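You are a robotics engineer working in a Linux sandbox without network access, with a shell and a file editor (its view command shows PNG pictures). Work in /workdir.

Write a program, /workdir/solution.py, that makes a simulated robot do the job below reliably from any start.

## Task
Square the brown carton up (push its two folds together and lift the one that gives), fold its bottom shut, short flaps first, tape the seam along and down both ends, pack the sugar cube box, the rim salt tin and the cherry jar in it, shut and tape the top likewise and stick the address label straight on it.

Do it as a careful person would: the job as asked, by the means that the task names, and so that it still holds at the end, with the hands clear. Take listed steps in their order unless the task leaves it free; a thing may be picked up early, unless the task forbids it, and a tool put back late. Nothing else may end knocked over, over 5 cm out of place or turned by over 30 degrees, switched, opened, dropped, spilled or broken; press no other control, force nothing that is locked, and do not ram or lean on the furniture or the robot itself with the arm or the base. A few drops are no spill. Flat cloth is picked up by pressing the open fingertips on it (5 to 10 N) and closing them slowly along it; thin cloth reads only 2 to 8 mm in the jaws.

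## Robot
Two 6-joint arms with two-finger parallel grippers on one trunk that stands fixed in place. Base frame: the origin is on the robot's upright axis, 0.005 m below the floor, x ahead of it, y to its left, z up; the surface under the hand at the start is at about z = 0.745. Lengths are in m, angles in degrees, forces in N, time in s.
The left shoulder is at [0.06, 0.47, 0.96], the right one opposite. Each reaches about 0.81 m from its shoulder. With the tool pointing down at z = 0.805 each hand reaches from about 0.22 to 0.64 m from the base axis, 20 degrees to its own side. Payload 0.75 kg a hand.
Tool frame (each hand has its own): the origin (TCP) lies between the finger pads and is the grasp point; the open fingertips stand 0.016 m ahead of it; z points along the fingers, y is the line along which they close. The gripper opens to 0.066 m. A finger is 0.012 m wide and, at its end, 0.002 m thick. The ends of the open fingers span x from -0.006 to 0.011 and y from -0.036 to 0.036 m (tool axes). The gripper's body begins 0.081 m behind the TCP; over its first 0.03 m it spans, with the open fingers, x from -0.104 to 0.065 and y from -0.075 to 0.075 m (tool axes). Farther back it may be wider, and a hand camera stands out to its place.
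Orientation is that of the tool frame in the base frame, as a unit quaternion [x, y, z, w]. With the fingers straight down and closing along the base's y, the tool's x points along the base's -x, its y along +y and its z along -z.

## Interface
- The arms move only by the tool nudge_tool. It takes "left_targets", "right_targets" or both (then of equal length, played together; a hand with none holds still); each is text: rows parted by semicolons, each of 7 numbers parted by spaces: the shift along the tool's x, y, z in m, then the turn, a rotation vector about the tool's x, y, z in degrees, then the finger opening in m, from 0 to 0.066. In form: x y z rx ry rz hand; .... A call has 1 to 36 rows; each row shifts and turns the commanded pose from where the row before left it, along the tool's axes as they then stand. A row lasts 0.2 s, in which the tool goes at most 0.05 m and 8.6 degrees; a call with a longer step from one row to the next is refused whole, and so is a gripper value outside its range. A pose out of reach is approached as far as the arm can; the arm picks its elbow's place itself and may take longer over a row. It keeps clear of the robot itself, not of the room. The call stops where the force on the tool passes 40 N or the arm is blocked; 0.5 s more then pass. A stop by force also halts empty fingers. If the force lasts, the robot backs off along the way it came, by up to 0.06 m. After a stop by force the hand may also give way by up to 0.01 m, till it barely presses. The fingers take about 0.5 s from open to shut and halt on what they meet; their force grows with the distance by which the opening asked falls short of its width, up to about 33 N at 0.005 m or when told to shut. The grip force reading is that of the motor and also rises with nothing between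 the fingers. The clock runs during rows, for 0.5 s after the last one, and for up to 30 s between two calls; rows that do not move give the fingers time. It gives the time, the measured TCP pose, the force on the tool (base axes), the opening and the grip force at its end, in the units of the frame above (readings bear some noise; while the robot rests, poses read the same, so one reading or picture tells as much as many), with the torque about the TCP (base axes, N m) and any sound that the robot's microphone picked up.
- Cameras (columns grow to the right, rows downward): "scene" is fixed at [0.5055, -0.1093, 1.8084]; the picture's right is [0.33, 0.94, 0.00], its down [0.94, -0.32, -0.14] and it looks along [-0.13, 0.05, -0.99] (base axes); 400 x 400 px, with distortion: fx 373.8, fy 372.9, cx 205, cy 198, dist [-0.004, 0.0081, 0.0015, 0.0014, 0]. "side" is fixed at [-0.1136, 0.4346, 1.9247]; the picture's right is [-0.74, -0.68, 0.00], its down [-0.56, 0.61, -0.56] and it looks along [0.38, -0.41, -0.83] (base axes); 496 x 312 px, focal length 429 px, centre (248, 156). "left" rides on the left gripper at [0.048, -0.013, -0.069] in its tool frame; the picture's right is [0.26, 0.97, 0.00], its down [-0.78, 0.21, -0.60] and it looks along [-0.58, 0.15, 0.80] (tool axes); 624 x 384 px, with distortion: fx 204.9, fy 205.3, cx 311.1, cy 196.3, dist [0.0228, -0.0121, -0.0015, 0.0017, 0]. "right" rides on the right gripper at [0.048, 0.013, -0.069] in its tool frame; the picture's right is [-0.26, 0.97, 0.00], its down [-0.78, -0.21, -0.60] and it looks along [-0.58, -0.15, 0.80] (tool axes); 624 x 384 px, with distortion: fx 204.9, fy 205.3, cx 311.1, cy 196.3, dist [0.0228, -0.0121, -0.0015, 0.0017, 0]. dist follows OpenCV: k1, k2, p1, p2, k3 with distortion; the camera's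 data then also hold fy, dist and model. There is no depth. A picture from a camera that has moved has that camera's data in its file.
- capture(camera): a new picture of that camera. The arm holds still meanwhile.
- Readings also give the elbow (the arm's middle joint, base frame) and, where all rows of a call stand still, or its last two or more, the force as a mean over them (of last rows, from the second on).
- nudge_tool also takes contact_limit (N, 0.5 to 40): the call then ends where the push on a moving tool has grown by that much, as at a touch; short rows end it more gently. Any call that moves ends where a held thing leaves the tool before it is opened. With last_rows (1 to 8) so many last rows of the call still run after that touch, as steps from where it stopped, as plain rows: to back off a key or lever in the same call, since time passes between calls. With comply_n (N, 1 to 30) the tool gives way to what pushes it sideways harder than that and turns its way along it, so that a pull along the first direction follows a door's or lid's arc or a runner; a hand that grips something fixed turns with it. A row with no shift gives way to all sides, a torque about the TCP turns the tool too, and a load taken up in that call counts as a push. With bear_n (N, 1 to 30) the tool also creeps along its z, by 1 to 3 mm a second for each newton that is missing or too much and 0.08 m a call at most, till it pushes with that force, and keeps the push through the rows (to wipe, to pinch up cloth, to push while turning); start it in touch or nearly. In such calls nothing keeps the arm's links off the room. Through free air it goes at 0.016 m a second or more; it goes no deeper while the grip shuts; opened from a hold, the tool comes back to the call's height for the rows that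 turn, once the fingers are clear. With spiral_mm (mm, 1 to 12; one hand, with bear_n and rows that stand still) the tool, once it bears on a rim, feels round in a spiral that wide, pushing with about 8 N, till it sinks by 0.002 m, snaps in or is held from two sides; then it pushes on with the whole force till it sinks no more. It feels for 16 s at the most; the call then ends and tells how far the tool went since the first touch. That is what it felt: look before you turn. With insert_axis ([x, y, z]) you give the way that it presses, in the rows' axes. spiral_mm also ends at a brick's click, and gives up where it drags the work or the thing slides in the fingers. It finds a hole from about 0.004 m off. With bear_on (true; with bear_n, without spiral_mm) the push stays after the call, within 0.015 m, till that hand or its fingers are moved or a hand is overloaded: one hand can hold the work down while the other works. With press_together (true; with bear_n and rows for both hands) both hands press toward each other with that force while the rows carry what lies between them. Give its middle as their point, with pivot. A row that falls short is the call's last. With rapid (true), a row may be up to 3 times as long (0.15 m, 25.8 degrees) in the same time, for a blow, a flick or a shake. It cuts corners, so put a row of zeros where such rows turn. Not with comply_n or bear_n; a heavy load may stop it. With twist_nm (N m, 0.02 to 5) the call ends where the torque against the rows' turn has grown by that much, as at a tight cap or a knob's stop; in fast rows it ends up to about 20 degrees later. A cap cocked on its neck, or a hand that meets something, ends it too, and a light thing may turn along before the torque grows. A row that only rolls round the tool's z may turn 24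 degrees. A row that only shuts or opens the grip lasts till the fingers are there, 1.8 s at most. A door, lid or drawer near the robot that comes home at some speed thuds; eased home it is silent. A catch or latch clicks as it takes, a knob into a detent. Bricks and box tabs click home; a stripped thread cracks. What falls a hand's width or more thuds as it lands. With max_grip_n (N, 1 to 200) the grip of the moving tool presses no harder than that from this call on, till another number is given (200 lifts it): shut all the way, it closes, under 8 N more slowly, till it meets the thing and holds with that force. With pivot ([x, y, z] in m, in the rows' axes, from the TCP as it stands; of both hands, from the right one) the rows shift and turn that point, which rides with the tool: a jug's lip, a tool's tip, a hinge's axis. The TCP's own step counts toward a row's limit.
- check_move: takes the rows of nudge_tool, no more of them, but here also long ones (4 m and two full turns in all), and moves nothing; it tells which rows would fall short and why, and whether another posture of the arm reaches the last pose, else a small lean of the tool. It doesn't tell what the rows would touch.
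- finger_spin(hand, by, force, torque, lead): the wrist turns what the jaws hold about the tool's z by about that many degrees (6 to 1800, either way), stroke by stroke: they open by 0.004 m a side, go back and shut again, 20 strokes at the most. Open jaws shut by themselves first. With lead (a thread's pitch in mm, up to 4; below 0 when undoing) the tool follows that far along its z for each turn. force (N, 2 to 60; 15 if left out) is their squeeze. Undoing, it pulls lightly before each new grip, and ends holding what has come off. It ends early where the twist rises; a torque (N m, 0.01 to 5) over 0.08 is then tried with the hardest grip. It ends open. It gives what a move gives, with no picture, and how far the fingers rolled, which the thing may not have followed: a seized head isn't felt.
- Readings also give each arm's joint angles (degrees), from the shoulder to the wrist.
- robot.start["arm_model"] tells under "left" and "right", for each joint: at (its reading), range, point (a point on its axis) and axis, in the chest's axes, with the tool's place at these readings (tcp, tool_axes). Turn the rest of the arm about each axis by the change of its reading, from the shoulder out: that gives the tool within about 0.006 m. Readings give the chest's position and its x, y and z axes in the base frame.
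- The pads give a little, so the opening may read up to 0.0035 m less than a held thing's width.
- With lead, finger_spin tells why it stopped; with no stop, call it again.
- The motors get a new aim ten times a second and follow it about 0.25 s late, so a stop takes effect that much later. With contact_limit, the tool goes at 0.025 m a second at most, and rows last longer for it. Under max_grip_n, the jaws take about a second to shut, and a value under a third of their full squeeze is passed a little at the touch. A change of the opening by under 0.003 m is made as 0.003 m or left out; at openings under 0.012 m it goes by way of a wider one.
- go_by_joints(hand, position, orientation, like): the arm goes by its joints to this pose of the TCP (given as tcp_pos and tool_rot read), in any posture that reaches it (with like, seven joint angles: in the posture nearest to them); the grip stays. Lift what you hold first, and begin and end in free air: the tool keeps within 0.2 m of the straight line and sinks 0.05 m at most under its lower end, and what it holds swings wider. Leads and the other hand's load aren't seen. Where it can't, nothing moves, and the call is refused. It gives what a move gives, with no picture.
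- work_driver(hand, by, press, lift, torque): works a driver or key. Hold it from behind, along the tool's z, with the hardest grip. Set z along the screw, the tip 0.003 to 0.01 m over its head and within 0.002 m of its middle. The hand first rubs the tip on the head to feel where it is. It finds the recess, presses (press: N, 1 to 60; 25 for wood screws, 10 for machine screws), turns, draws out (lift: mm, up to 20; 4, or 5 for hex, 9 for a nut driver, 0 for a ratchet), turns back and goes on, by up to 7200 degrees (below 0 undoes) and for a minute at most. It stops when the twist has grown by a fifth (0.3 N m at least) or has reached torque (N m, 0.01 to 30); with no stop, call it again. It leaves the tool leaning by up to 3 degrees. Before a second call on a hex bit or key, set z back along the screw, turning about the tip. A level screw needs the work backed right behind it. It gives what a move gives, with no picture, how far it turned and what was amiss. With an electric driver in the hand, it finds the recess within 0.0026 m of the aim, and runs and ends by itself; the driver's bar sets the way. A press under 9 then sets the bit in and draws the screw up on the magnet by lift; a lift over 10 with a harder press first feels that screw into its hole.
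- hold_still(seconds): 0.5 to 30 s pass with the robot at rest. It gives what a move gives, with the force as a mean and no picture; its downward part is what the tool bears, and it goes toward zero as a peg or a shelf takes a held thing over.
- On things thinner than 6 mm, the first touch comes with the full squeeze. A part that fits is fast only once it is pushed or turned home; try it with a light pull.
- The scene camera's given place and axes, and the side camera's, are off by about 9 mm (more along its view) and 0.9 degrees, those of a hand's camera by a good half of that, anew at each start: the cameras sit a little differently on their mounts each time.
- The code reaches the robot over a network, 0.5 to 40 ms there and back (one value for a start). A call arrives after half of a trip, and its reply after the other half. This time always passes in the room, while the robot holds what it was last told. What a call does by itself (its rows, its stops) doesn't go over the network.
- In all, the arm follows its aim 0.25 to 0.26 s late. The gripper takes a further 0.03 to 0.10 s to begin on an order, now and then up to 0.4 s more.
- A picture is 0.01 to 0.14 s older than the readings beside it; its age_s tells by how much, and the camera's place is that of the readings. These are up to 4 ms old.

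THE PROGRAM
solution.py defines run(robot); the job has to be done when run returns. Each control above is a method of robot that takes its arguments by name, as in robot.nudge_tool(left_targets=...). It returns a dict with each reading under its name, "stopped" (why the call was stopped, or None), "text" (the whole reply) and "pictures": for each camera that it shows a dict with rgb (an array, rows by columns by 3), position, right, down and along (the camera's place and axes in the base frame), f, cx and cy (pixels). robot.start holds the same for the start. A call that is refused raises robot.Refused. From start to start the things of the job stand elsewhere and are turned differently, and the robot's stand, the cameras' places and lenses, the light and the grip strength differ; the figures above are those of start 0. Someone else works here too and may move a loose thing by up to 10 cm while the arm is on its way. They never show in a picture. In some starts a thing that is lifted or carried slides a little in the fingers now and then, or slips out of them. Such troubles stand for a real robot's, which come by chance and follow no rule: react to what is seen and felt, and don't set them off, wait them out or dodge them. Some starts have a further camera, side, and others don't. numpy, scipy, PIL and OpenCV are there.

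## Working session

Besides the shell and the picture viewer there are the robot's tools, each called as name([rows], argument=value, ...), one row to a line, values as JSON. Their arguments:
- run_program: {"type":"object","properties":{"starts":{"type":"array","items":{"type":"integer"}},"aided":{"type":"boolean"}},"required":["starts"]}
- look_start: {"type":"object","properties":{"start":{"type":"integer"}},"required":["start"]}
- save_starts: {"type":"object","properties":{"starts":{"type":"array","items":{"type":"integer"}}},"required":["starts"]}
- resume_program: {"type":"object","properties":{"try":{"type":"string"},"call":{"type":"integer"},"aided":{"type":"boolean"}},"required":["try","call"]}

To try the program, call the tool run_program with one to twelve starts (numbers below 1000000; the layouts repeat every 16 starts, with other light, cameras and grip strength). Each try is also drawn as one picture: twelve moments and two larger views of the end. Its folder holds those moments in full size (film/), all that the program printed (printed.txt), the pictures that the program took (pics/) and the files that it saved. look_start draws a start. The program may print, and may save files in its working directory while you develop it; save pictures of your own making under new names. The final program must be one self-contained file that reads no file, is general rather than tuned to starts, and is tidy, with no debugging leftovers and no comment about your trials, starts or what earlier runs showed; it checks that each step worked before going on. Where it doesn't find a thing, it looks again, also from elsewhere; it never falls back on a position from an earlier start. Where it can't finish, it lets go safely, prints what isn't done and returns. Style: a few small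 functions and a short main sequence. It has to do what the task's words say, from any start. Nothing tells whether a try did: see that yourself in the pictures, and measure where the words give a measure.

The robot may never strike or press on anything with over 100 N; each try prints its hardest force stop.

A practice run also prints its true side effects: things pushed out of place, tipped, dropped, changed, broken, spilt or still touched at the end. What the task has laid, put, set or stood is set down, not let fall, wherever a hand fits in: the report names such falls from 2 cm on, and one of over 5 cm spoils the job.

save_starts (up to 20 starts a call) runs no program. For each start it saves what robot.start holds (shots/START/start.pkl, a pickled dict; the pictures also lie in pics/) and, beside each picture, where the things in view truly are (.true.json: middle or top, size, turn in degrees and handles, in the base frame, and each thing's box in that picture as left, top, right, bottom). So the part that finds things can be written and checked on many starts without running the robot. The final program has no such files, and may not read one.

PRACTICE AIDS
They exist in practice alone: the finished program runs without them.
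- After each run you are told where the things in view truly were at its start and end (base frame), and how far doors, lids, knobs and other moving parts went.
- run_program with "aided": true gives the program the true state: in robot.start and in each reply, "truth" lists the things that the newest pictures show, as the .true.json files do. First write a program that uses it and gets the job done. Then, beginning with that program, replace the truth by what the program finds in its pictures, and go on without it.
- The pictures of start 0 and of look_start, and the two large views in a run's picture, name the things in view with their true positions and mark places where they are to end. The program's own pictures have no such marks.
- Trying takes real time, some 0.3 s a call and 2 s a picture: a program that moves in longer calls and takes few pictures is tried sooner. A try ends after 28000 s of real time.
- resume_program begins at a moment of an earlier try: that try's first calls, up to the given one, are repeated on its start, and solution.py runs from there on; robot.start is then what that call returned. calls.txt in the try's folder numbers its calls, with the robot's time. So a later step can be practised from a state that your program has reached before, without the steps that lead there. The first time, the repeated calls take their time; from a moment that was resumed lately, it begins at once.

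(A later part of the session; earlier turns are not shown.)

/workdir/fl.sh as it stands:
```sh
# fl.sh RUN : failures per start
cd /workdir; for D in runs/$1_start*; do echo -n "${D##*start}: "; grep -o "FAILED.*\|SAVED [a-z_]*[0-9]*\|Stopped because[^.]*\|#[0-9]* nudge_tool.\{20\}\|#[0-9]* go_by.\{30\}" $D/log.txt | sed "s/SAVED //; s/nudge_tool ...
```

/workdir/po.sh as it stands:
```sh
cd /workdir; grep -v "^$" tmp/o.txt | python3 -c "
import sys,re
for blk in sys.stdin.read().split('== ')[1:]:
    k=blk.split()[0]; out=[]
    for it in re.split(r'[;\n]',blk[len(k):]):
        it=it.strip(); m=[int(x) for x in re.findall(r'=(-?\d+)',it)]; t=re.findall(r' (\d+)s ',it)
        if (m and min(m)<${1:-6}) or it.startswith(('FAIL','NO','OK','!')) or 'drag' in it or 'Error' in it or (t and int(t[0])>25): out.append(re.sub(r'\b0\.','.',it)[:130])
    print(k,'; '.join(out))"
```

run_program(starts=[209,210,213,216,217,218,219,220,222,223,28,31], aided=true)

```text
start 209: the program ran to its end; ended at 1473 s after 771 calls; force stops 0; side effects: none; picture: runs/117_start209/film.png
truly, at the start (base frame, m): brown carton middle [0.339, -0.181, 0.732], turned -87.0 degrees; sugar cube box middle [0.223, 0.058, 0.747], turned -87.0 degrees; brown carton inside top [0.29, -0.184, 0.819], turned -87.0 degrees; rim salt tin middle [0.376, 0.214, 0.747], turned -84.0 degrees; cherry jar middle [0.233, 0.195, 0.76], turned 18.0 degrees; address label middle [0.431, 0.098, 0.805], turned -87.0 degrees; label feeder middle [0.457, 0.1, 0.768], turned -87.0 degrees; brown carton left wall middle [0.338, -0.146, 0.739], turned to 2.0 degrees (shut 90.0, open 0.0); brown carton left top flap middle [0.432, -0.142, 0.739], turned to 0.0 degrees (shut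 90.0, open 0.0); brown carton front top flap middle [0.438, -0.177, 0.732], turned to 0.0 degrees (shut 90.0, open 0.0); brown carton left bottom flap middle [0.243, -0.151, 0.739], turned to 0.0 degrees (shut 90.0, open 0.0); brown carton front bottom flap middle [0.24, -0.186, 0.732], turned to 0.0 degrees (shut 90.0, open 0.0); brown carton back wall middle [0.347, -0.351, 0.742], turned to 178.0 degrees (shut 90.0, open 0.0); brown carton back top flap middle [0.446, -0.346, 0.742], turned to 0.0 degrees (shut 90.0, open 0.0); brown carton back bottom flap middle [0.249, -0.356, 0.742], turned to 0.0 degrees (shut 90.0, open 0.0); leaflet middle [0.722, -0.248, 0.863], turned -87.0 degrees
truly, at the end (base frame, m): brown carton middle [0.445, -0.126, 0.788], turned -49.0 degrees; address label middle [0.402, -0.143, 0.845], turned -138.0 degrees; brown carton right top flap middle [0.431, -0.239, 0.839], turned to 89.8 degrees (shut 90.0, open 0.0); brown carton back top flap middle [0.343, -0.207, 0.843], turned to 90.1 degrees (shut 90.0, open 0.0); red tape gun middle [0.376, -0.613, 0.759], turned 12.0 degrees; brown carton right wall middle [0.458, -0.272, 0.787], turned to 92.0 degrees (shut 90.0, open 0.0)
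truly, parts that move: brown carton left wall turns from 90 (shut) to 0 (open) degrees: 2 at the start, 2 to 135 on the way, 92 at the end; brown carton left top flap turns from 90 (shut) to 0 (open) degrees: 0 at the start, 0 to 108.9 on the way, 89.8 at the end; brown carton front top flap turns from 90 (shut) to 0 (open) degrees: 0 at the start, -1 to 90.3 on the way, 90.1 at the end; brown carton left bottom flap turns from 90 (shut) to 0 (open) degrees: 0 at the start, 0 to 106.6 on the way, 89.8 at the end; brown carton front bottom flap turns from 90 (shut) to 0 (open) degrees: 0 at the start, -0.1 to 90.3 on the way, 90 at the end; brown carton back wall turns from 90 (shut) to 0 (open) degrees: 178 at the start, 45 to 178 on the way, 88 at the end; brown carton back top flap turns from 90 (shut) to 0 (open) degrees: 0 at the start, 0 to 90.3 on the way, 90.1 at the end; brown carton back bottom flap turns from 90 (shut) to 0 (open) degrees: 0 at the start, -0.4 to 90.3 on the way, 90 at the end

start 210: the program ran to its end; ended at 1422 s after 757 calls; force stops 0; side effects: none; picture: runs/117_start210/film.png
truly, at the start (base frame, m): brown carton middle [0.353, -0.16, 0.743], turned -89.0 degrees; sugar cube box middle [0.475, 0.249, 0.758], turned -107.0 degrees; brown carton inside top [0.304, -0.162, 0.83], turned -89.0 degrees; rim salt tin middle [0.427, 0.068, 0.758], turned 107.0 degrees; cherry jar middle [0.583, 0.188, 0.771], turned 15.0 degrees; address label middle [0.606, 0.046, 0.816], turned -130.0 degrees; brown carton left wall middle [0.352, -0.125, 0.75], turned to 2.0 degrees (shut 90.0, open 0.0); brown carton left bottom flap middle [0.257, -0.128, 0.75], turned to 0.0 degrees (shut 90.0, open 0.0); brown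 carton front bottom flap middle [0.254, -0.163, 0.743], turned to 0.0 degrees (shut 90.0, open 0.0); brown carton left top flap middle [0.447, -0.123, 0.75], turned to 0.0 degrees (shut 90.0, open 0.0); brown carton front top flap middle [0.452, -0.158, 0.743], turned to 0.0 degrees (shut 90.0, open 0.0); brown carton back wall middle [0.357, -0.33, 0.753], turned to 178.0 degrees (shut 90.0, open 0.0); brown carton back bottom flap middle [0.258, -0.333, 0.753], turned to 0.0 degrees (shut 90.0, open 0.0); brown carton back top flap middle [0.456, -0.328, 0.753], turned to 0.0 degrees (shut 90.0, open 0.0); label feeder middle [0.626, 0.029, 0.779], turned -130.0 degrees
truly, at the end (base frame, m): brown carton middle [0.458, -0.155, 0.799], turned -54.0 degrees; address label middle [0.414, -0.17, 0.856], turned -143.0 degrees; brown carton right top flap middle [0.434, -0.267, 0.851], turned to 89.9 degrees (shut 90.0, open 0.0); brown carton back top flap middle [0.35, -0.228, 0.854], turned to 90.1 degrees (shut 90.0, open 0.0); brown carton right wall middle [0.458, -0.303, 0.799], turned to 91.7 degrees (shut 90.0, open 0.0); brown carton back wall middle [0.315, -0.253, 0.799], turned to 88.3 degrees (shut 90.0, open 0.0); brown carton front top flap middle [0.424, -0.181, 0.854], turned to 90.2 degrees (shut 90.0, open 0.0)
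truly, parts that move: brown carton left wall turns from 90 (shut) to 0 (open) degrees: 2 at the start, 2 to 135 on the way, 91.7 at the end; brown carton left bottom flap turns from 90 (shut) to 0 (open) degrees: 0 at the start, 0 to 103.3 on the way, 89.8 at the end; brown carton front bottom flap turns from 90 (shut) to 0 (open) degrees: 0 at the start, -0.2 to 90.3 on the way, 90 at the end; brown carton left top flap turns from 90 (shut) to 0 (open) degrees: 0 at the start, 0 to 103.2 on the way, 89.9 at the end; brown carton front top flap turns from 90 (shut) to 0 (open) degrees: 0 at the start, -0.3 to 90.3 on the way, 90.2 at the end; brown carton back wall turns from 90 (shut) to 0 (open) degrees: 178 at the start, 45 to 178 on the way, 88.3 at the end; brown carton back bottom flap turns from 90 (shut) to 0 (open) degrees: 0 at the start, 0 to 90.3 on the way, 90 at the end; brown carton back top flap turns from 90 (shut) to 0 (open) degrees: 0 at the start, 0 to 90.3 on the way, 90.1 at the end

start 213: the program ran to its end; ended at 1284 s after 704 calls; force stops 0; side effects: none; picture: runs/117_start213/film.png
truly, at the start (base frame, m): sugar cube box middle [0.27, 0.085, 0.762], turned -69.0 degrees; brown carton inside top [0.417, -0.125, 0.833], turned -89.0 degrees; rim salt tin middle [0.419, 0.281, 0.762], turned 88.0 degrees; cherry jar middle [0.318, 0.27, 0.775], turned -63.0 degrees; address label middle [0.547, 0.171, 0.82], turned -69.0 degrees; brown carton left bottom flap middle [0.371, -0.091, 0.753], turned to 0.0 degrees (shut 90.0, open 0.0); brown carton front bottom flap middle [0.368, -0.126, 0.746], turned to 0.0 degrees (shut 90.0, open 0.0); label feeder middle [0.572, 0.18, 0.782], turned -69.0 degrees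; brown carton left wall middle [0.466, -0.088, 0.753], turned to 2.0 degrees (shut 90.0, open 0.0); brown carton back bottom flap middle [0.372, -0.296, 0.756], turned to 0.0 degrees (shut 90.0, open 0.0); brown carton right bottom flap middle [0.376, -0.331, 0.749], turned to -0.0 degrees (shut 90.0, open 0.0); brown carton back wall middle [0.47, -0.293, 0.756], turned to 178.0 degrees (shut 90.0, open 0.0); brown carton left top flap middle [0.561, -0.086, 0.753], turned to 0.0 degrees (shut 90.0, open 0.0); brown carton front top flap middle [0.565, -0.121, 0.746], turned to 0.0 degrees (shut 90.0, open 0.0)
truly, at the end (base frame, m): brown carton middle [0.489, -0.122, 0.802], turned -46.0 degrees; address label middle [0.448, -0.144, 0.86], turned -136.0 degrees; brown carton right top flap middle [0.481, -0.236, 0.854], turned to 89.9 degrees (shut 90.0, open 0.0); brown carton back top flap middle [0.392, -0.21, 0.858], turned to 90.1 degrees (shut 90.0, open 0.0); brown carton right wall middle [0.51, -0.268, 0.802], turned to 91.7 degrees (shut 90.0, open 0.0); brown carton back wall middle [0.361, -0.24, 0.802], turned to 88.3 degrees (shut 90.0, open 0.0); brown carton front top flap middle [0.458, -0.152, 0.858], turned to 90.1 degrees (shut 90.0, open 0.0)
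truly, parts that move: brown carton left bottom flap turns from 90 (shut) to 0 (open) degrees: 0 at the start, 0 to 110.7 on the way, 89.8 at the end; brown carton front bottom flap turns from 90 (shut) to 0 (open) degrees: 0 at the start, 0 to 90.3 on the way, 90 at the end; brown carton left wall turns from 90 (shut) to 0 (open) degrees: 2 at the start, 2 to 135 on the way, 91.7 at the end; brown carton back bottom flap turns from 90 (shut) to 0 (open) degrees: 0 at the start, -0.2 to 90.3 on the way, 90 at the end; brown carton right bottom flap turns from 90 (shut) to 0 (open) degrees: -0 at the start, -0 to 106.7 on the way, 89.7 at the end; brown carton back wall turns from 90 (shut) to 0 (open) degrees: 178 at the start, 45 to 178 on the way, 88.3 at the end; brown carton left top flap turns from 90 (shut) to 0 (open) degrees: 0 at the start, 0 to 106.5 on the way, 89.9 at the end; brown carton front top flap turns from 90 (shut) to 0 (open) degrees: 0 at the start, -0.2 to 90.3 on the way, 90.1 at the end

start 216: the program ran to its end; ended at 1334 s after 733 calls; force stops 0; side effects: none; picture: runs/117_start216/film.png
truly, at the start (base frame, m): brown carton middle [0.444, -0.218, 0.748], turned -76.0 degrees; sugar cube box middle [0.275, 0.048, 0.763], turned 111.0 degrees; brown carton inside top [0.396, -0.23, 0.835], turned -76.0 degrees; rim salt tin middle [0.368, 0.016, 0.763], turned 179.0 degrees; cherry jar middle [0.333, 0.168, 0.776], turned -142.0 degrees; address label middle [0.481, 0.074, 0.821], turned -76.0 degrees; brown carton left bottom flap middle [0.344, -0.207, 0.755], turned to 0.0 degrees (shut 90.0, open 0.0); brown carton front bottom flap middle [0.348, -0.242, 0.748], turned to 0.0 degrees (shut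 90.0, open 0.0); brown carton left wall middle [0.436, -0.184, 0.755], turned to 2.0 degrees (shut 90.0, open 0.0); brown carton back bottom flap middle [0.389, -0.407, 0.758], turned to 0.0 degrees (shut 90.0, open 0.0); label feeder middle [0.506, 0.08, 0.784], turned -76.0 degrees; brown carton back wall middle [0.485, -0.383, 0.758], turned to 178.0 degrees (shut 90.0, open 0.0); brown carton left top flap middle [0.528, -0.161, 0.755], turned to 0.0 degrees (shut 90.0, open 0.0); brown carton front top flap middle [0.54, -0.195, 0.748], turned to 0.0 degrees (shut 90.0, open 0.0); brown carton back top flap middle [0.581, -0.36, 0.758], turned to 0.0 degrees (shut 90.0, open 0.0)
truly, at the end (base frame, m): brown carton middle [0.497, -0.121, 0.804], turned -47.0 degrees; address label middle [0.454, -0.143, 0.861], turned -137.0 degrees; brown carton right top flap middle [0.486, -0.234, 0.856], turned to 89.9 degrees (shut 90.0, open 0.0); brown carton back top flap middle [0.397, -0.205, 0.859], turned to 90.1 degrees (shut 90.0, open 0.0); brown carton back wall middle [0.365, -0.234, 0.804], turned to 88.0 degrees (shut 90.0, open 0.0); brown carton right wall middle [0.514, -0.267, 0.804], turned to 92.0 degrees (shut 90.0, open 0.0); brown carton front top flap middle [0.465, -0.15, 0.859], turned to 90.2 degrees (shut 90.0, open 0.0)
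truly, parts that move: brown carton left bottom flap turns from 90 (shut) to 0 (open) degrees: 0 at the start, 0 to 109.7 on the way, 89.7 at the end; brown carton front bottom flap turns from 90 (shut) to 0 (open) degrees: 0 at the start, -0.3 to 90.3 on the way, 90 at the end; brown carton left wall turns from 90 (shut) to 0 (open) degrees: 2 at the start, 2 to 135 on the way, 92 at the end; brown carton back bottom flap turns from 90 (shut) to 0 (open) degrees: 0 at the start, -0.4 to 90.3 on the way, 90 at the end; brown carton back wall turns from 90 (shut) to 0 (open) degrees: 178 at the start, 45 to 178 on the way, 88 at the end; brown carton left top flap turns from 90 (shut) to 0 (open) degrees: 0 at the start, 0 to 115.6 on the way, 89.9 at the end; brown carton front top flap turns from 90 (shut) to 0 (open) degrees: 0 at the start, -0.5 to 90.3 on the way, 90.2 at the end; brown carton back top flap turns from 90 (shut) to 0 (open) degrees: 0 at the start, -0.2 to 90.3 on the way, 90.1 at the end

start 217: the program ran to its end; ended at 1399 s after 755 calls; force stops 0; side effects: none; picture: runs/117_start217/film.png
truly, at the start (base frame, m): brown carton middle [0.25, -0.17, 0.74], turned -92.0 degrees; sugar cube box middle [0.351, 0.035, 0.756], turned -36.0 degrees; brown carton inside top [0.201, -0.169, 0.827], turned -92.0 degrees; rim salt tin middle [0.323, 0.247, 0.756], turned 69.0 degrees; cherry jar middle [0.349, 0.159, 0.769], turned 46.0 degrees; address label middle [0.489, 0.055, 0.814], turned -91.0 degrees; label feeder middle [0.515, 0.055, 0.776], turned -91.0 degrees; brown carton left top flap middle [0.346, -0.138, 0.747], turned to 0.0 degrees (shut 90.0, open 0.0); brown carton left wall middle [0.251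, -0.135, 0.747], turned to 2.0 degrees (shut 90.0, open 0.0); brown carton front top flap middle [0.349, -0.173, 0.74], turned to 0.0 degrees (shut 90.0, open 0.0); brown carton left bottom flap middle [0.156, -0.133, 0.747], turned to 0.0 degrees (shut 90.0, open 0.0); brown carton back top flap middle [0.344, -0.343, 0.75], turned to 0.0 degrees (shut 90.0, open 0.0); brown carton front bottom flap middle [0.152, -0.168, 0.74], turned to 0.0 degrees (shut 90.0, open 0.0); brown carton back wall middle [0.246, -0.34, 0.75], turned to 178.0 degrees (shut 90.0, open 0.0); brown carton back bottom flap middle [0.147, -0.337, 0.75], turned to 0.0 degrees (shut 90.0, open 0.0); leaflet middle [0.689, -0.253, 0.871], turned -96.0 degrees
truly, at the end (base frame, m): brown carton middle [0.46, -0.154, 0.796], turned -54.0 degrees; address label middle [0.416, -0.169, 0.854], turned -144.0 degrees; brown carton right top flap middle [0.435, -0.265, 0.848], turned to 90.0 degrees (shut 90.0, open 0.0); brown carton back top flap middle [0.351, -0.225, 0.852], turned to 90.1 degrees (shut 90.0, open 0.0); brown carton back wall middle [0.316, -0.251, 0.796], turned to 88.0 degrees (shut 90.0, open 0.0); red tape gun middle [0.323, -0.632, 0.768], turned -12.0 degrees; brown carton right wall middle [0.459, -0.301, 0.796], turned to 92.0 degrees (shut 90.0, open 0.0); brown carton front top flap middle [0.425, -0.179, 0.851], turned to 90.2 degrees (shut 90.0, open 0.0)
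truly, parts that move: brown carton left top flap turns from 90 (shut) to 0 (open) degrees: 0 at the start, 0 to 105.6 on the way, 90 at the end; brown carton left wall turns from 90 (shut) to 0 (open) degrees: 2 at the start, 2 to 135 on the way, 92 at the end; brown carton front top flap turns from 90 (shut) to 0 (open) degrees: 0 at the start, 0 to 90.3 on the way, 90.2 at the end; brown carton left bottom flap turns from 90 (shut) to 0 (open) degrees: 0 at the start, 0 to 104.6 on the way, 89.8 at the end; brown carton back top flap turns from 90 (shut) to 0 (open) degrees: 0 at the start, 0 to 90.3 on the way, 90.1 at the end; brown carton front bottom flap turns from 90 (shut) to 0 (open) degrees: 0 at the start, 0 to 90.3 on the way, 90.1 at the end; brown carton back wall turns from 90 (shut) to 0 (open) degrees: 178 at the start, 45 to 178 on the way, 88 at the end; brown carton back bottom flap turns from 90 (shut) to 0 (open) degrees: 0 at the start, 0 to 90.3 on the way, 90 at the end

start 218: the program ran to its end; ended at 1368 s after 750 calls; force stops 0; side effects: none; picture: runs/117_start218/film.png
truly, at the start (base frame, m): brown carton middle [0.347, -0.19, 0.749], turned -73.0 degrees; sugar cube box middle [0.305, 0.133, 0.764], turned -98.0 degrees; brown carton inside top [0.299, -0.205, 0.835], turned -73.0 degrees; rim salt tin middle [0.331, 0.02, 0.764], turned -123.0 degrees; cherry jar middle [0.392, 0.211, 0.777], turned -133.0 degrees; address label middle [0.485, 0.03, 0.822], turned -85.0 degrees; brown carton left wall middle [0.336, -0.157, 0.756], turned to 2.0 degrees (shut 90.0, open 0.0); brown carton left bottom flap middle [0.245, -0.185, 0.756], turned to 0.0 degrees (shut 90.0, open 0.0); brown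 carton front bottom flap middle [0.252, -0.22, 0.749], turned to 0.0 degrees (shut 90.0, open 0.0); brown carton left top flap middle [0.427, -0.129, 0.756], turned to 0.0 degrees (shut 90.0, open 0.0); brown carton front top flap middle [0.441, -0.161, 0.749], turned to 0.0 degrees (shut 90.0, open 0.0); label feeder middle [0.511, 0.032, 0.784], turned -85.0 degrees; brown carton back wall middle [0.397, -0.353, 0.759], turned to 178.0 degrees (shut 90.0, open 0.0); brown carton back bottom flap middle [0.303, -0.382, 0.759], turned to 0.0 degrees (shut 90.0, open 0.0); brown carton back top flap middle [0.491, -0.323, 0.759], turned to 0.0 degrees (shut 90.0, open 0.0); brown carton right wall middle [0.408, -0.386, 0.752], turned to 2.0 degrees (shut 90.0, open 0.0)
truly, at the end (base frame, m): brown carton middle [0.499, -0.118, 0.804], turned -45.0 degrees; address label middle [0.457, -0.14, 0.862], turned -136.0 degrees; brown carton right top flap middle [0.491, -0.232, 0.856], turned to 89.9 degrees (shut 90.0, open 0.0); brown carton back top flap middle [0.402, -0.206, 0.86], turned to 90.1 degrees (shut 90.0, open 0.0); brown carton right wall middle [0.52, -0.264, 0.804], turned to 91.8 degrees (shut 90.0, open 0.0); red tape gun middle [0.494, -0.632, 0.776], turned -4.0 degrees; brown carton back wall middle [0.371, -0.236, 0.804], turned to 88.2 degrees (shut 90.0, open 0.0); brown carton front top flap middle [0.468, -0.148, 0.86], turned to 90.2 degrees (shut 90.0, open 0.0)
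truly, parts that move: brown carton left wall turns from 90 (shut) to 0 (open) degrees: 2 at the start, 2 to 135 on the way, 91.8 at the end; brown carton left bottom flap turns from 90 (shut) to 0 (open) degrees: 0 at the start, 0 to 107.6 on the way, 89.7 at the end; brown carton front bottom flap turns from 90 (shut) to 0 (open) degrees: 0 at the start, -0.2 to 90.3 on the way, 90 at the end; brown carton left top flap turns from 90 (shut) to 0 (open) degrees: 0 at the start, 0 to 106 on the way, 89.9 at the end; brown carton front top flap turns from 90 (shut) to 0 (open) degrees: 0 at the start, 0 to 90.3 on the way, 90.2 at the end; brown carton back wall turns from 90 (shut) to 0 (open) degrees: 178 at the start, 45 to 178 on the way, 88.2 at the end; brown carton back bottom flap turns from 90 (shut) to 0 (open) degrees: 0 at the start, 0 to 90.3 on the way, 90 at the end; brown carton back top flap turns from 90 (shut) to 0 (open) degrees: 0 at the start, -0.1 to 90.3 on the way, 90.1 at the end

start 219: the program ran to its end; ended at 1513 s after 799 calls; force stops 0; side effects: none; picture: runs/117_start219/film.png
truly, at the start (base frame, m): brown carton middle [0.422, -0.202, 0.742], turned -116.0 degrees; sugar cube box middle [0.411, 0.032, 0.758], turned 36.0 degrees; brown carton inside top [0.377, -0.18, 0.829], turned -116.0 degrees; rim salt tin middle [0.476, 0.147, 0.758], turned 161.0 degrees; cherry jar middle [0.373, 0.178, 0.771], turned -94.0 degrees; address label middle [0.576, 0.119, 0.816], turned -118.0 degrees; brown carton left bottom flap middle [0.352, -0.129, 0.749], turned to 0.0 degrees (shut 90.0, open 0.0); brown carton front bottom flap middle [0.333, -0.159, 0.742], turned to 0.0 degrees (shut 90.0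, open 0.0); brown carton left wall middle [0.437, -0.17, 0.749], turned to 2.0 degrees (shut 90.0, open 0.0); label feeder middle [0.599, 0.107, 0.778], turned -118.0 degrees; brown carton back bottom flap middle [0.26, -0.313, 0.752], turned to 0.0 degrees (shut 90.0, open 0.0); brown carton left top flap middle [0.523, -0.211, 0.749], turned to 0.0 degrees (shut 90.0, open 0.0); brown carton back wall middle [0.349, -0.355, 0.752], turned to 178.0 degrees (shut 90.0, open 0.0); brown carton front top flap middle [0.511, -0.244, 0.742], turned to 0.0 degrees (shut 90.0, open 0.0); brown carton back top flap middle [0.438, -0.398, 0.752], turned to 0.0 degrees (shut 90.0, open 0.0)
truly, at the end (base frame, m): brown carton middle [0.46, -0.152, 0.798], turned -53.0 degrees; address label middle [0.413, -0.17, 0.856], turned -142.0 degrees; brown carton right top flap middle [0.438, -0.264, 0.85], turned to 89.9 degrees (shut 90.0, open 0.0); brown carton back top flap middle [0.353, -0.226, 0.854], turned to 90.1 degrees (shut 90.0, open 0.0); red tape gun middle [0.315, -0.635, 0.77], turned 1.0 degrees; brown carton back wall middle [0.318, -0.252, 0.798], turned to 88.2 degrees (shut 90.0, open 0.0); brown carton right wall middle [0.463, -0.299, 0.798], turned to 91.8 degrees (shut 90.0, open 0.0); brown carton front top flap middle [0.426, -0.178, 0.854], turned to 90.2 degrees (shut 90.0, open 0.0)
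truly, parts that move: brown carton left bottom flap turns from 90 (shut) to 0 (open) degrees: 0 at the start, 0 to 105.5 on the way, 89.7 at the end; brown carton front bottom flap turns from 90 (shut) to 0 (open) degrees: 0 at the start, 0 to 90.3 on the way, 90 at the end; brown carton left wall turns from 90 (shut) to 0 (open) degrees: 2 at the start, 2 to 135 on the way, 91.8 at the end; brown carton back bottom flap turns from 90 (shut) to 0 (open) degrees: 0 at the start, 0 to 90.3 on the way, 90 at the end; brown carton left top flap turns from 90 (shut) to 0 (open) degrees: 0 at the start, 0 to 105.9 on the way, 89.9 at the end; brown carton back wall turns from 90 (shut) to 0 (open) degrees: 178 at the start, 45 to 178 on the way, 88.2 at the end; brown carton front top flap turns from 90 (shut) to 0 (open) degrees: 0 at the start, -0.5 to 90.3 on the way, 90.2 at the end; brown carton back top flap turns from 90 (shut) to 0 (open) degrees: 0 at the start, 0 to 90.3 on the way, 90.1 at the end

start 220: the program ran to its end; ended at 1589 s after 885 calls; force stops 0; side effects: none; picture: runs/117_start220/film.png
truly, at the start (base frame, m): brown carton middle [0.382, -0.264, 0.749], turned -102.0 degrees; sugar cube box middle [0.381, 0.129, 0.764], turned -148.0 degrees; brown carton inside top [0.334, -0.254, 0.836], turned -102.0 degrees; rim salt tin middle [0.513, 0.12, 0.764], turned 7.0 degrees; cherry jar middle [0.453, 0.032, 0.777], turned 77.0 degrees; address label middle [0.54, -0.016, 0.822], turned -102.0 degrees; brown carton left wall middle [0.389, -0.23, 0.756], turned to 2.0 degrees (shut 90.0, open 0.0); brown carton front bottom flap middle [0.285, -0.244, 0.749], turned to 0.0 degrees (shut 90.0, open 0.0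); brown carton left bottom flap middle [0.296, -0.211, 0.756], turned to 0.0 degrees (shut 90.0, open 0.0); brown carton back wall middle [0.348, -0.431, 0.759], turned to 178.0 degrees (shut 90.0, open 0.0); brown carton back bottom flap middle [0.251, -0.411, 0.759], turned to 0.0 degrees (shut 90.0, open 0.0); brown carton left top flap middle [0.482, -0.249, 0.756], turned to 0.0 degrees (shut 90.0, open 0.0); brown carton front top flap middle [0.479, -0.284, 0.749], turned to 0.0 degrees (shut 90.0, open 0.0); brown carton back top flap middle [0.445, -0.451, 0.759], turned to 0.0 degrees (shut 90.0, open 0.0); label feeder middle [0.566, -0.021, 0.785], turned -102.0 degrees; leaflet middle [0.736, -0.424, 0.88], turned -102.0 degrees
truly, at the end (base frame, m): brown carton middle [0.44, -0.138, 0.805], turned -40.0 degrees; address label middle [0.399, -0.165, 0.862], turned -129.0 degrees; brown carton back top flap middle [0.352, -0.234, 0.86], turned to 90.1 degrees (shut 90.0, open 0.0); brown carton right top flap middle [0.444, -0.252, 0.857], turned to 89.8 degrees (shut 90.0, open 0.0); brown carton back wall middle [0.325, -0.267, 0.805], turned to 88.2 degrees (shut 90.0, open 0.0); brown carton right wall middle [0.476, -0.281, 0.805], turned to 91.8 degrees (shut 90.0, open 0.0); brown carton front top flap middle [0.413, -0.171, 0.86], turned to 90.1 degrees (shut 90.0, open 0.0); brown carton left top flap middle [0.321, -0.153, 0.857], turned to 89.8 degrees (shut 90.0, open 0.0)
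truly, parts that move: brown carton left wall turns from 90 (shut) to 0 (open) degrees: 2 at the start, 2 to 135 on the way, 91.8 at the end; brown carton front bottom flap turns from 90 (shut) to 0 (open) degrees: 0 at the start, 0 to 90.3 on the way, 90 at the end; brown carton left bottom flap turns from 90 (shut) to 0 (open) degrees: 0 at the start, 0 to 108.6 on the way, 89.7 at the end; brown carton back wall turns from 90 (shut) to 0 (open) degrees: 178 at the start, 45 to 178 on the way, 88.2 at the end; brown carton back bottom flap turns from 90 (shut) to 0 (open) degrees: 0 at the start, -0.1 to 90.3 on the way, 90 at the end; brown carton left top flap turns from 90 (shut) to 0 (open) degrees: 0 at the start, 0 to 104.8 on the way, 89.8 at the end; brown carton front top flap turns from 90 (shut) to 0 (open) degrees: 0 at the start, -0.4 to 90.3 on the way, 90.1 at the end; brown carton back top flap turns from 90 (shut) to 0 (open) degrees: 0 at the start, -0.5 to 90.3 on the way, 90.1 at the end

start 222: the program ran to its end; ended at 1544 s after 828 calls; force stops 0; side effects: none; picture: runs/117_start222/film.png
truly, at the start (base frame, m): brown carton middle [0.339, -0.093, 0.751], turned -91.0 degrees; sugar cube box middle [0.24, 0.155, 0.766], turned -91.0 degrees; brown carton inside top [0.289, -0.091, 0.838], turned -91.0 degrees; rim salt tin middle [0.388, 0.073, 0.766], turned -108.0 degrees; cherry jar middle [0.471, 0.057, 0.779], turned 162.0 degrees; address label middle [0.451, 0.18, 0.825], turned -91.0 degrees; label feeder middle [0.477, 0.179, 0.787], turned -91.0 degrees; brown carton left wall middle [0.34, -0.058, 0.758], turned to 2.0 degrees (shut 90.0, open 0.0); brown carton left bottom flap middle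 [0.245, -0.055, 0.758], turned to 0.0 degrees (shut 90.0, open 0.0); brown carton left top flap middle [0.435, -0.06, 0.758], turned to 0.0 degrees (shut 90.0, open 0.0); brown carton back wall middle [0.335, -0.263, 0.761], turned to 178.0 degrees (shut 90.0, open 0.0); brown carton front bottom flap middle [0.24, -0.09, 0.751], turned to 0.0 degrees (shut 90.0, open 0.0); brown carton back bottom flap middle [0.236, -0.26, 0.761], turned to 0.0 degrees (shut 90.0, open 0.0); brown carton front top flap middle [0.438, -0.095, 0.751], turned to 0.0 degrees (shut 90.0, open 0.0); brown carton back top flap middle [0.433, -0.265, 0.761], turned to 0.0 degrees (shut 90.0, open 0.0)
truly, at the end (base frame, m): brown carton middle [0.493, -0.114, 0.807], turned -44.0 degrees; address label middle [0.451, -0.134, 0.864], turned -133.0 degrees; red tape gun middle [0.349, -0.53, 0.778], turned 7.0 degrees; brown carton back top flap middle [0.398, -0.203, 0.862], turned to 90.1 degrees (shut 90.0, open 0.0); brown carton right top flap middle [0.488, -0.228, 0.859], turned to 89.9 degrees (shut 90.0, open 0.0); brown carton back wall middle [0.368, -0.234, 0.807], turned to 88.3 degrees (shut 90.0, open 0.0)
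truly, parts that move: brown carton left wall turns from 90 (shut) to 0 (open) degrees: 2 at the start, 2 to 135 on the way, 91.7 at the end; brown carton left bottom flap turns from 90 (shut) to 0 (open) degrees: 0 at the start, 0 to 107.7 on the way, 89.8 at the end; brown carton left top flap turns from 90 (shut) to 0 (open) degrees: 0 at the start, 0 to 105.1 on the way, 89.9 at the end; brown carton back wall turns from 90 (shut) to 0 (open) degrees: 178 at the start, 45 to 178 on the way, 88.3 at the end; brown carton front bottom flap turns from 90 (shut) to 0 (open) degrees: 0 at the start, -0.2 to 90.3 on the way, 90 at the end; brown carton back bottom flap turns from 90 (shut) to 0 (open) degrees: 0 at the start, -0.3 to 90.3 on the way, 90 at the end; brown carton front top flap turns from 90 (shut) to 0 (open) degrees: 0 at the start, -0.9 to 90.3 on the way, 90.1 at the end; brown carton back top flap turns from 90 (shut) to 0 (open) degrees: 0 at the start, 0 to 90.3 on the way, 90.1 at the end

start 223: the program ran to its end; ended at 1644 s after 911 calls; force stops 0; side effects: none; picture: runs/117_start223/film.png
truly, at the start (base frame, m): brown carton middle [0.3, -0.109, 0.735], turned -97.0 degrees; sugar cube box middle [0.459, 0.177, 0.75], turned 112.0 degrees; brown carton inside top [0.251, -0.103, 0.821], turned -97.0 degrees; rim salt tin middle [0.473, 0.035, 0.75], turned -62.0 degrees; cherry jar middle [0.317, 0.14, 0.763], turned 146.0 degrees; address label middle [0.563, 0.171, 0.808], turned -109.0 degrees; brown carton left wall middle [0.305, -0.074, 0.742], turned to 2.0 degrees (shut 90.0, open 0.0); brown carton left top flap middle [0.399, -0.086, 0.742], turned to 0.0 degrees (shut 90.0, open 0.0);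 brown carton front top flap middle [0.398, -0.121, 0.735], turned to 0.0 degrees (shut 90.0, open 0.0); brown carton left bottom flap middle [0.21, -0.063, 0.742], turned to 0.0 degrees (shut 90.0, open 0.0); brown carton front bottom flap middle [0.202, -0.097, 0.735], turned to 0.0 degrees (shut 90.0, open 0.0); brown carton back wall middle [0.28, -0.278, 0.745], turned to 178.0 degrees (shut 90.0, open 0.0); brown carton back top flap middle [0.378, -0.29, 0.745], turned to 0.0 degrees (shut 90.0, open 0.0); brown carton back bottom flap middle [0.182, -0.266, 0.745], turned to 0.0 degrees (shut 90.0, open 0.0); label feeder middle [0.588, 0.162, 0.77], turned -109.0 degrees
truly, at the end (base frame, m): brown carton middle [0.465, -0.144, 0.79], turned -52.0 degrees; address label middle [0.42, -0.162, 0.848], turned -141.0 degrees; brown carton back top flap middle [0.359, -0.221, 0.846], turned to 90.1 degrees (shut 90.0, open 0.0); red tape gun middle [0.354, -0.516, 0.762], turned -6.0 degrees; brown carton right top flap middle [0.445, -0.257, 0.842], turned to 90.0 degrees (shut 90.0, open 0.0); brown carton back wall middle [0.325, -0.247, 0.79], turned to 88.2 degrees (shut 90.0, open 0.0)
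truly, parts that move: brown carton left wall turns from 90 (shut) to 0 (open) degrees: 2 at the start, 2 to 135 on the way, 91.8 at the end; brown carton left top flap turns from 90 (shut) to 0 (open) degrees: 0 at the start, 0 to 105.6 on the way, 90 at the end; brown carton front top flap turns from 90 (shut) to 0 (open) degrees: 0 at the start, -0.8 to 90.3 on the way, 90.3 at the end; brown carton left bottom flap turns from 90 (shut) to 0 (open) degrees: 0 at the start, 0 to 108.1 on the way, 89.7 at the end; brown carton front bottom flap turns from 90 (shut) to 0 (open) degrees: 0 at the start, -0.1 to 90.3 on the way, 90 at the end; brown carton back wall turns from 90 (shut) to 0 (open) degrees: 178 at the start, 45 to 178 on the way, 88.2 at the end; brown carton back top flap turns from 90 (shut) to 0 (open) degrees: 0 at the start, -0.6 to 90.3 on the way, 90.1 at the end; brown carton back bottom flap turns from 90 (shut) to 0 (open) degrees: 0 at the start, -0.2 to 90.3 on the way, 90 at the end

start 28: the program ran to its end; ended at 936 s after 563 calls; force stops 0; side effects: none; picture: runs/117_start28/film.png
truly, at the start (base frame, m): brown carton middle [0.382, -0.264, 0.742], turned -102.0 degrees; sugar cube box middle [0.381, 0.129, 0.757], turned -148.0 degrees; brown carton inside top [0.334, -0.254, 0.828], turned -102.0 degrees; rim salt tin middle [0.513, 0.12, 0.757], turned 7.0 degrees; cherry jar middle [0.453, 0.032, 0.77], turned 77.0 degrees; address label middle [0.54, -0.016, 0.815], turned -102.0 degrees; brown carton left wall middle [0.389, -0.23, 0.749], turned to 2.0 degrees (shut 90.0, open 0.0); brown carton left bottom flap middle [0.296, -0.211, 0.749], turned to 0.0 degrees (shut 90.0, open 0.0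); brown carton front bottom flap middle [0.285, -0.244, 0.742], turned to 0.0 degrees (shut 90.0, open 0.0); brown carton back wall middle [0.348, -0.431, 0.752], turned to 178.0 degrees (shut 90.0, open 0.0); brown carton back bottom flap middle [0.251, -0.411, 0.752], turned to 0.0 degrees (shut 90.0, open 0.0); brown carton left top flap middle [0.482, -0.249, 0.749], turned to 0.0 degrees (shut 90.0, open 0.0); brown carton front top flap middle [0.479, -0.284, 0.742], turned to 0.0 degrees (shut 90.0, open 0.0); brown carton back top flap middle [0.445, -0.451, 0.752], turned to 0.0 degrees (shut 90.0, open 0.0); label feeder middle [0.566, -0.021, 0.777], turned -102.0 degrees
truly, at the end (base frame, m): brown carton middle [0.478, -0.189, 0.797], turned -82.0 degrees; sugar cube box middle [0.335, -0.019, 0.757], turned -87.0 degrees; brown carton inside top [0.392, -0.201, 0.748], turned -82.0 degrees; rim salt tin middle [0.513, 0.12, 0.757], turned 7.0 degrees; cherry jar middle [0.453, 0.032, 0.77], turned 77.0 degrees; address label middle [0.545, -0.004, 0.815], turned -107.0 degrees; brown carton right top flap middle [0.409, -0.319, 0.892], turned to -0.0 degrees (shut 90.0, open 0.0); brown carton back top flap middle [0.306, -0.208, 0.896], turned to 1.4 degrees (shut 90.0, open 0.0)
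truly, parts that move: brown carton left wall turns from 90 (shut) to 0 (open) degrees: 2 at the start, 2 to 135 on the way, 91.8 at the end; brown carton left bottom flap turns from 90 (shut) to 0 (open) degrees: 0 at the start, 0 to 107.5 on the way, 89.9 at the end; brown carton front bottom flap turns from 90 (shut) to 0 (open) degrees: 0 at the start, -0.1 to 90.3 on the way, 90.1 at the end; brown carton back wall turns from 90 (shut) to 0 (open) degrees: 178 at the start, 45 to 178 on the way, 88.2 at the end; brown carton back bottom flap turns from 90 (shut) to 0 (open) degrees: 0 at the start, 0 to 90.3 on the way, 90.1 at the end; brown carton left top flap turns from 90 (shut) to 0 (open) degrees: 0 at the start, 0 to 0.9 on the way, 0.8 at the end; brown carton front top flap turns from 90 (shut) to 0 (open) degrees: 0 at the start, -0.3 to 2.3 on the way, -0.3 at the end; brown carton back top flap turns from 90 (shut) to 0 (open) degrees: 0 at the start, -0.2 to 1.5 on the way, 1.4 at the end

start 31: the program ran to its end; ended at 856 s after 407 calls; force stops 0; side effects: none; picture: runs/117_start31/film.png
truly, at the start (base frame, m): brown carton middle [0.398, -0.13, 0.752], turned -97.0 degrees; sugar cube box middle [0.557, 0.156, 0.767], turned 112.0 degrees; brown carton inside top [0.349, -0.124, 0.838], turned -97.0 degrees; rim salt tin middle [0.571, 0.014, 0.767], turned -62.0 degrees; cherry jar middle [0.415, 0.119, 0.78], turned 146.0 degrees; address label middle [0.661, 0.15, 0.825], turned -109.0 degrees; brown carton left bottom flap middle [0.308, -0.084, 0.759], turned to 0.0 degrees (shut 90.0, open 0.0); brown carton front bottom flap middle [0.3, -0.118, 0.752], turned to 0.0 degrees (shut 90.0, open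 0.0); brown carton left wall middle [0.402, -0.095, 0.759], turned to 2.0 degrees (shut 90.0, open 0.0); brown carton back bottom flap middle [0.279, -0.287, 0.761], turned to 0.0 degrees (shut 90.0, open 0.0); brown carton back wall middle [0.377, -0.299, 0.761], turned to 178.0 degrees (shut 90.0, open 0.0); brown carton left top flap middle [0.497, -0.107, 0.759], turned to 0.0 degrees (shut 90.0, open 0.0); brown carton front top flap middle [0.496, -0.142, 0.752], turned to 0.0 degrees (shut 90.0, open 0.0); brown carton back top flap middle [0.476, -0.311, 0.761], turned to 0.0 degrees (shut 90.0, open 0.0); label feeder middle [0.686, 0.141, 0.787], turned -109.0 degrees
truly, at the end (base frame, m): brown carton middle [0.358, -0.247, 0.891], turned -41.0 degrees; sugar cube box middle [0.557, 0.156, 0.767], turned 112.0 degrees; brown carton inside top [0.415, -0.182, 0.941], turned -41.0 degrees; rim salt tin middle [0.571, 0.014, 0.767], turned -62.0 degrees; cherry jar middle [0.413, 0.15, 0.78], turned 144.0 degrees; address label middle [0.661, 0.15, 0.825], turned -109.0 degrees; brown carton front bottom flap middle [0.38, -0.221, 0.973], turned to 52.2 degrees (shut 90.0, open 0.0); brown carton right bottom flap middle [0.474, -0.233, 0.945], turned to 87.5 degrees (shut 90.0, open 0.0); brown carton right wall middle [0.507, -0.262, 0.891], turned to 89.9 degrees (shut 90.0, open 0.0); brown carton back bottom flap middle [0.449, -0.142, 0.973], turned to 52.2 degrees (shut 90.0, open 0.0); brown carton left bottom flap middle [0.355, -0.13, 0.945], turned to 87.5 degrees (shut 90.0, open 0.0); red tape gun middle [0.464, -0.544, 0.779], turned 1.0 degrees; brown carton front top flap middle [0.358, -0.247, 0.793], turned to 0.9 degrees (shut 90.0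, open 0.0); brown carton right top flap middle [0.507, -0.262, 0.796], turned to -0.0 degrees (shut 90.0, open 0.0); brown carton back wall middle [0.472, -0.116, 0.891], turned to 90.1 degrees (shut 90.0, open 0.0); brown carton left wall middle [0.323, -0.102, 0.891], turned to 89.9 degrees (shut 90.0, open 0.0)
truly, parts that move: brown carton left bottom flap turns from 90 (shut) to 0 (open) degrees: 0 at the start, 0 to 107.4 on the way, 87.5 at the end; brown carton front bottom flap turns from 90 (shut) to 0 (open) degrees: 0 at the start, -0.2 to 90.3 on the way, 52.2 at the end; brown carton left wall turns from 90 (shut) to 0 (open) degrees: 2 at the start, 2 to 135 on the way, 89.9 at the end; brown carton back bottom flap turns from 90 (shut) to 0 (open) degrees: 0 at the start, -0.1 to 90.2 on the way, 52.2 at the end; brown carton back wall turns from 90 (shut) to 0 (open) degrees: 178 at the start, 45 to 178 on the way, 90.1 at the end; brown carton left top flap turns from 90 (shut) to 0 (open) degrees: 0 at the start, 0 to 0 on the way, 0 at the end; brown carton front top flap turns from 90 (shut) to 0 (open) degrees: 0 at the start, 0 to 2.2 on the way, 0.9 at the end; brown carton back top flap turns from 90 (shut) to 0 (open) degrees: 0 at the start, -0.1 to 1.3 on the way, 0.3 at the end
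```

```bash
cd /workdir && sh fl.sh 117 | cut -c1-260; sh po.sh -1 | sed 's/NO move_it_away[^;]*; //g' | cut -c1-300 | grep -c . ; sh po.sh -1 | sed 's/NO move_it_away[^;]*; //g' | cut -c1-300 | grep FAIL
```

```text
209:  sq95 st127 cr161 pl189 shut223 tape296 up356 pack_one402 pack_one449 pack_one496 cr513 pl544 shut578 tape638 label738 return_gun757 

210:  sq93 st125 cr159 pl186 shut220 FAILED the right arm does not reach [tape, run_tape, move, move, trace] fail239 tape317 up379 pack_one427 pack_one474 pack_one521 cr538 pl569 shut603 tape665 label734 return_gun741 

213:  sq98 st130 cr164 pl191 shut225 tape286 up349 pack_one375 pack_one422 pack_one469 cr486 pl519 shut553 tape613 label682 return_gun689 

216:  sq128 st158 cr192 pl218 shut252 tape311 up368 FAILED the right arm does not reach [pack_one, pack, h, move_good, move, move, trace] fail400 pack_one449 pack_one475 pack_one502 cr519 pl549 shut583 tape642 label711 return_gun718 

217:  sq132 st163 cr197 pl223 shut257 tape331 up389 pack_one436 pack_one483 pack_one510 cr527 pl557 shut591 tape652 label721 return_gun740 

218:  sq132 st164 cr198 pl225 shut259 tape319 up381 pack_one429 pack_one455 pack_one502 cr519 pl551 shut585 tape645 label716 return_gun735 

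219:  sq132 st179 cr213 pl241 shut275 tape346 up410 pack_one458 pack_one505 pack_one552 cr569 pl602 shut636 tape696 label765 return_gun784 

220:  sq131 st166 cr200 pl227 shut261 tape333 up393 pack_one441 FAILED the hand does not hold the rim salt tin [pack_one, pack, move_away, remove, h, move_good, holds, require] fail452 FAILED the rim salt tin has been moved [pack_one, pack, move_away, remove, 

222:  sq132 st179 cr213 pl241 shut275 tape347 up411 FAILED the sugar cube box has been moved [pack_one, pack, h, move_good, reach_good, confirm] fail445 pack_one508 pack_one534 pack_one581 cr598 #618 None the left wrist #620 None the left wrist pl631 shut665 t

223:  sq136 st183 cr217 pl246 shut280 tape341 up434 pack_one481 FAILED the hand does not hold the cherry jar [pack_one, pack, h, move_good, holds, require] fail492 FAILED the cherry jar has been moved [pack_one, pack, h, move_good, reach_good, confirm] fail524

28:  sq131 st162 cr196 pl223 shut257 tape330 up389 FAILED the hand does not hold the sugar cube box [pack_one, pack, h, move_good, holds, require] fail421 FAILED the sugar cube box has been moved [pack_one, pack, h, move_good, reach_good, confirm] fail453 FAIL

31:  sq93 st146 cr180 pl209 shut243 FAILED there is no room to run tape [tape, rehearse] fail256 FAILED there is no room to run tape [tape, rehearse] fail289 FAILED there is no room to run tape [tape, rehearse] fail321 FAILED the right arm does not reach [tape

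66
106 ?stand_it_up 182s no; NO work_on_the_carton [(.380 -.180 -48) 1] there is no room to slide=-1000 leaflet/r31=-23 base/r15=-19 leaflet/box=0 leaflet/r28=; NO work_on_the_carton [(.380 -.180 -48) .5] slide=-27 leaflet/r31=-23 base/r15=-19 leaflet/box=0 leaflet/r28=6; FAIL there is no room to work 
125 NO remove [shove_gun gun(.418 -.651 -10) (.358 -.651 -10) 0] table=-8; FAIL there is no room to remove ['return_gun', 'perform', 'choose', 'choose', 'rehearse']
206 ?stand_it_up 103s no; NO work_on_the_carton [(.380 -.180 -48) 1] there is no room to slide=-1000 leaflet/r31=-24 base/r15=-19 leaflet/box=-1 leaflet/r28; NO work_on_the_carton [(.380 -.180 -48) .5] slide=-27 leaflet/r31=-24 base/r15=-19 leaflet/box=-1 leaflet/r28=6; FAIL there is no room to work
307 ?stand_it_up 77s no; NO stand_it_up [carton(.384 -.093 -95) carton(.380 -.180 -82) [.012 .03] .02 0] jar/box=-5; FAIL there is no room to stand it up ['stand_on_end', 'make_room', 'choose', 'choose', 'rehearse']
309 NO open_the_carton [(.380 -.180 5) .06] slide_flat=-7; FAIL there is no room to open the carton ['square_up', 'lay_out', 'make_room', 'choose', 'choose', 'rehearse']
```

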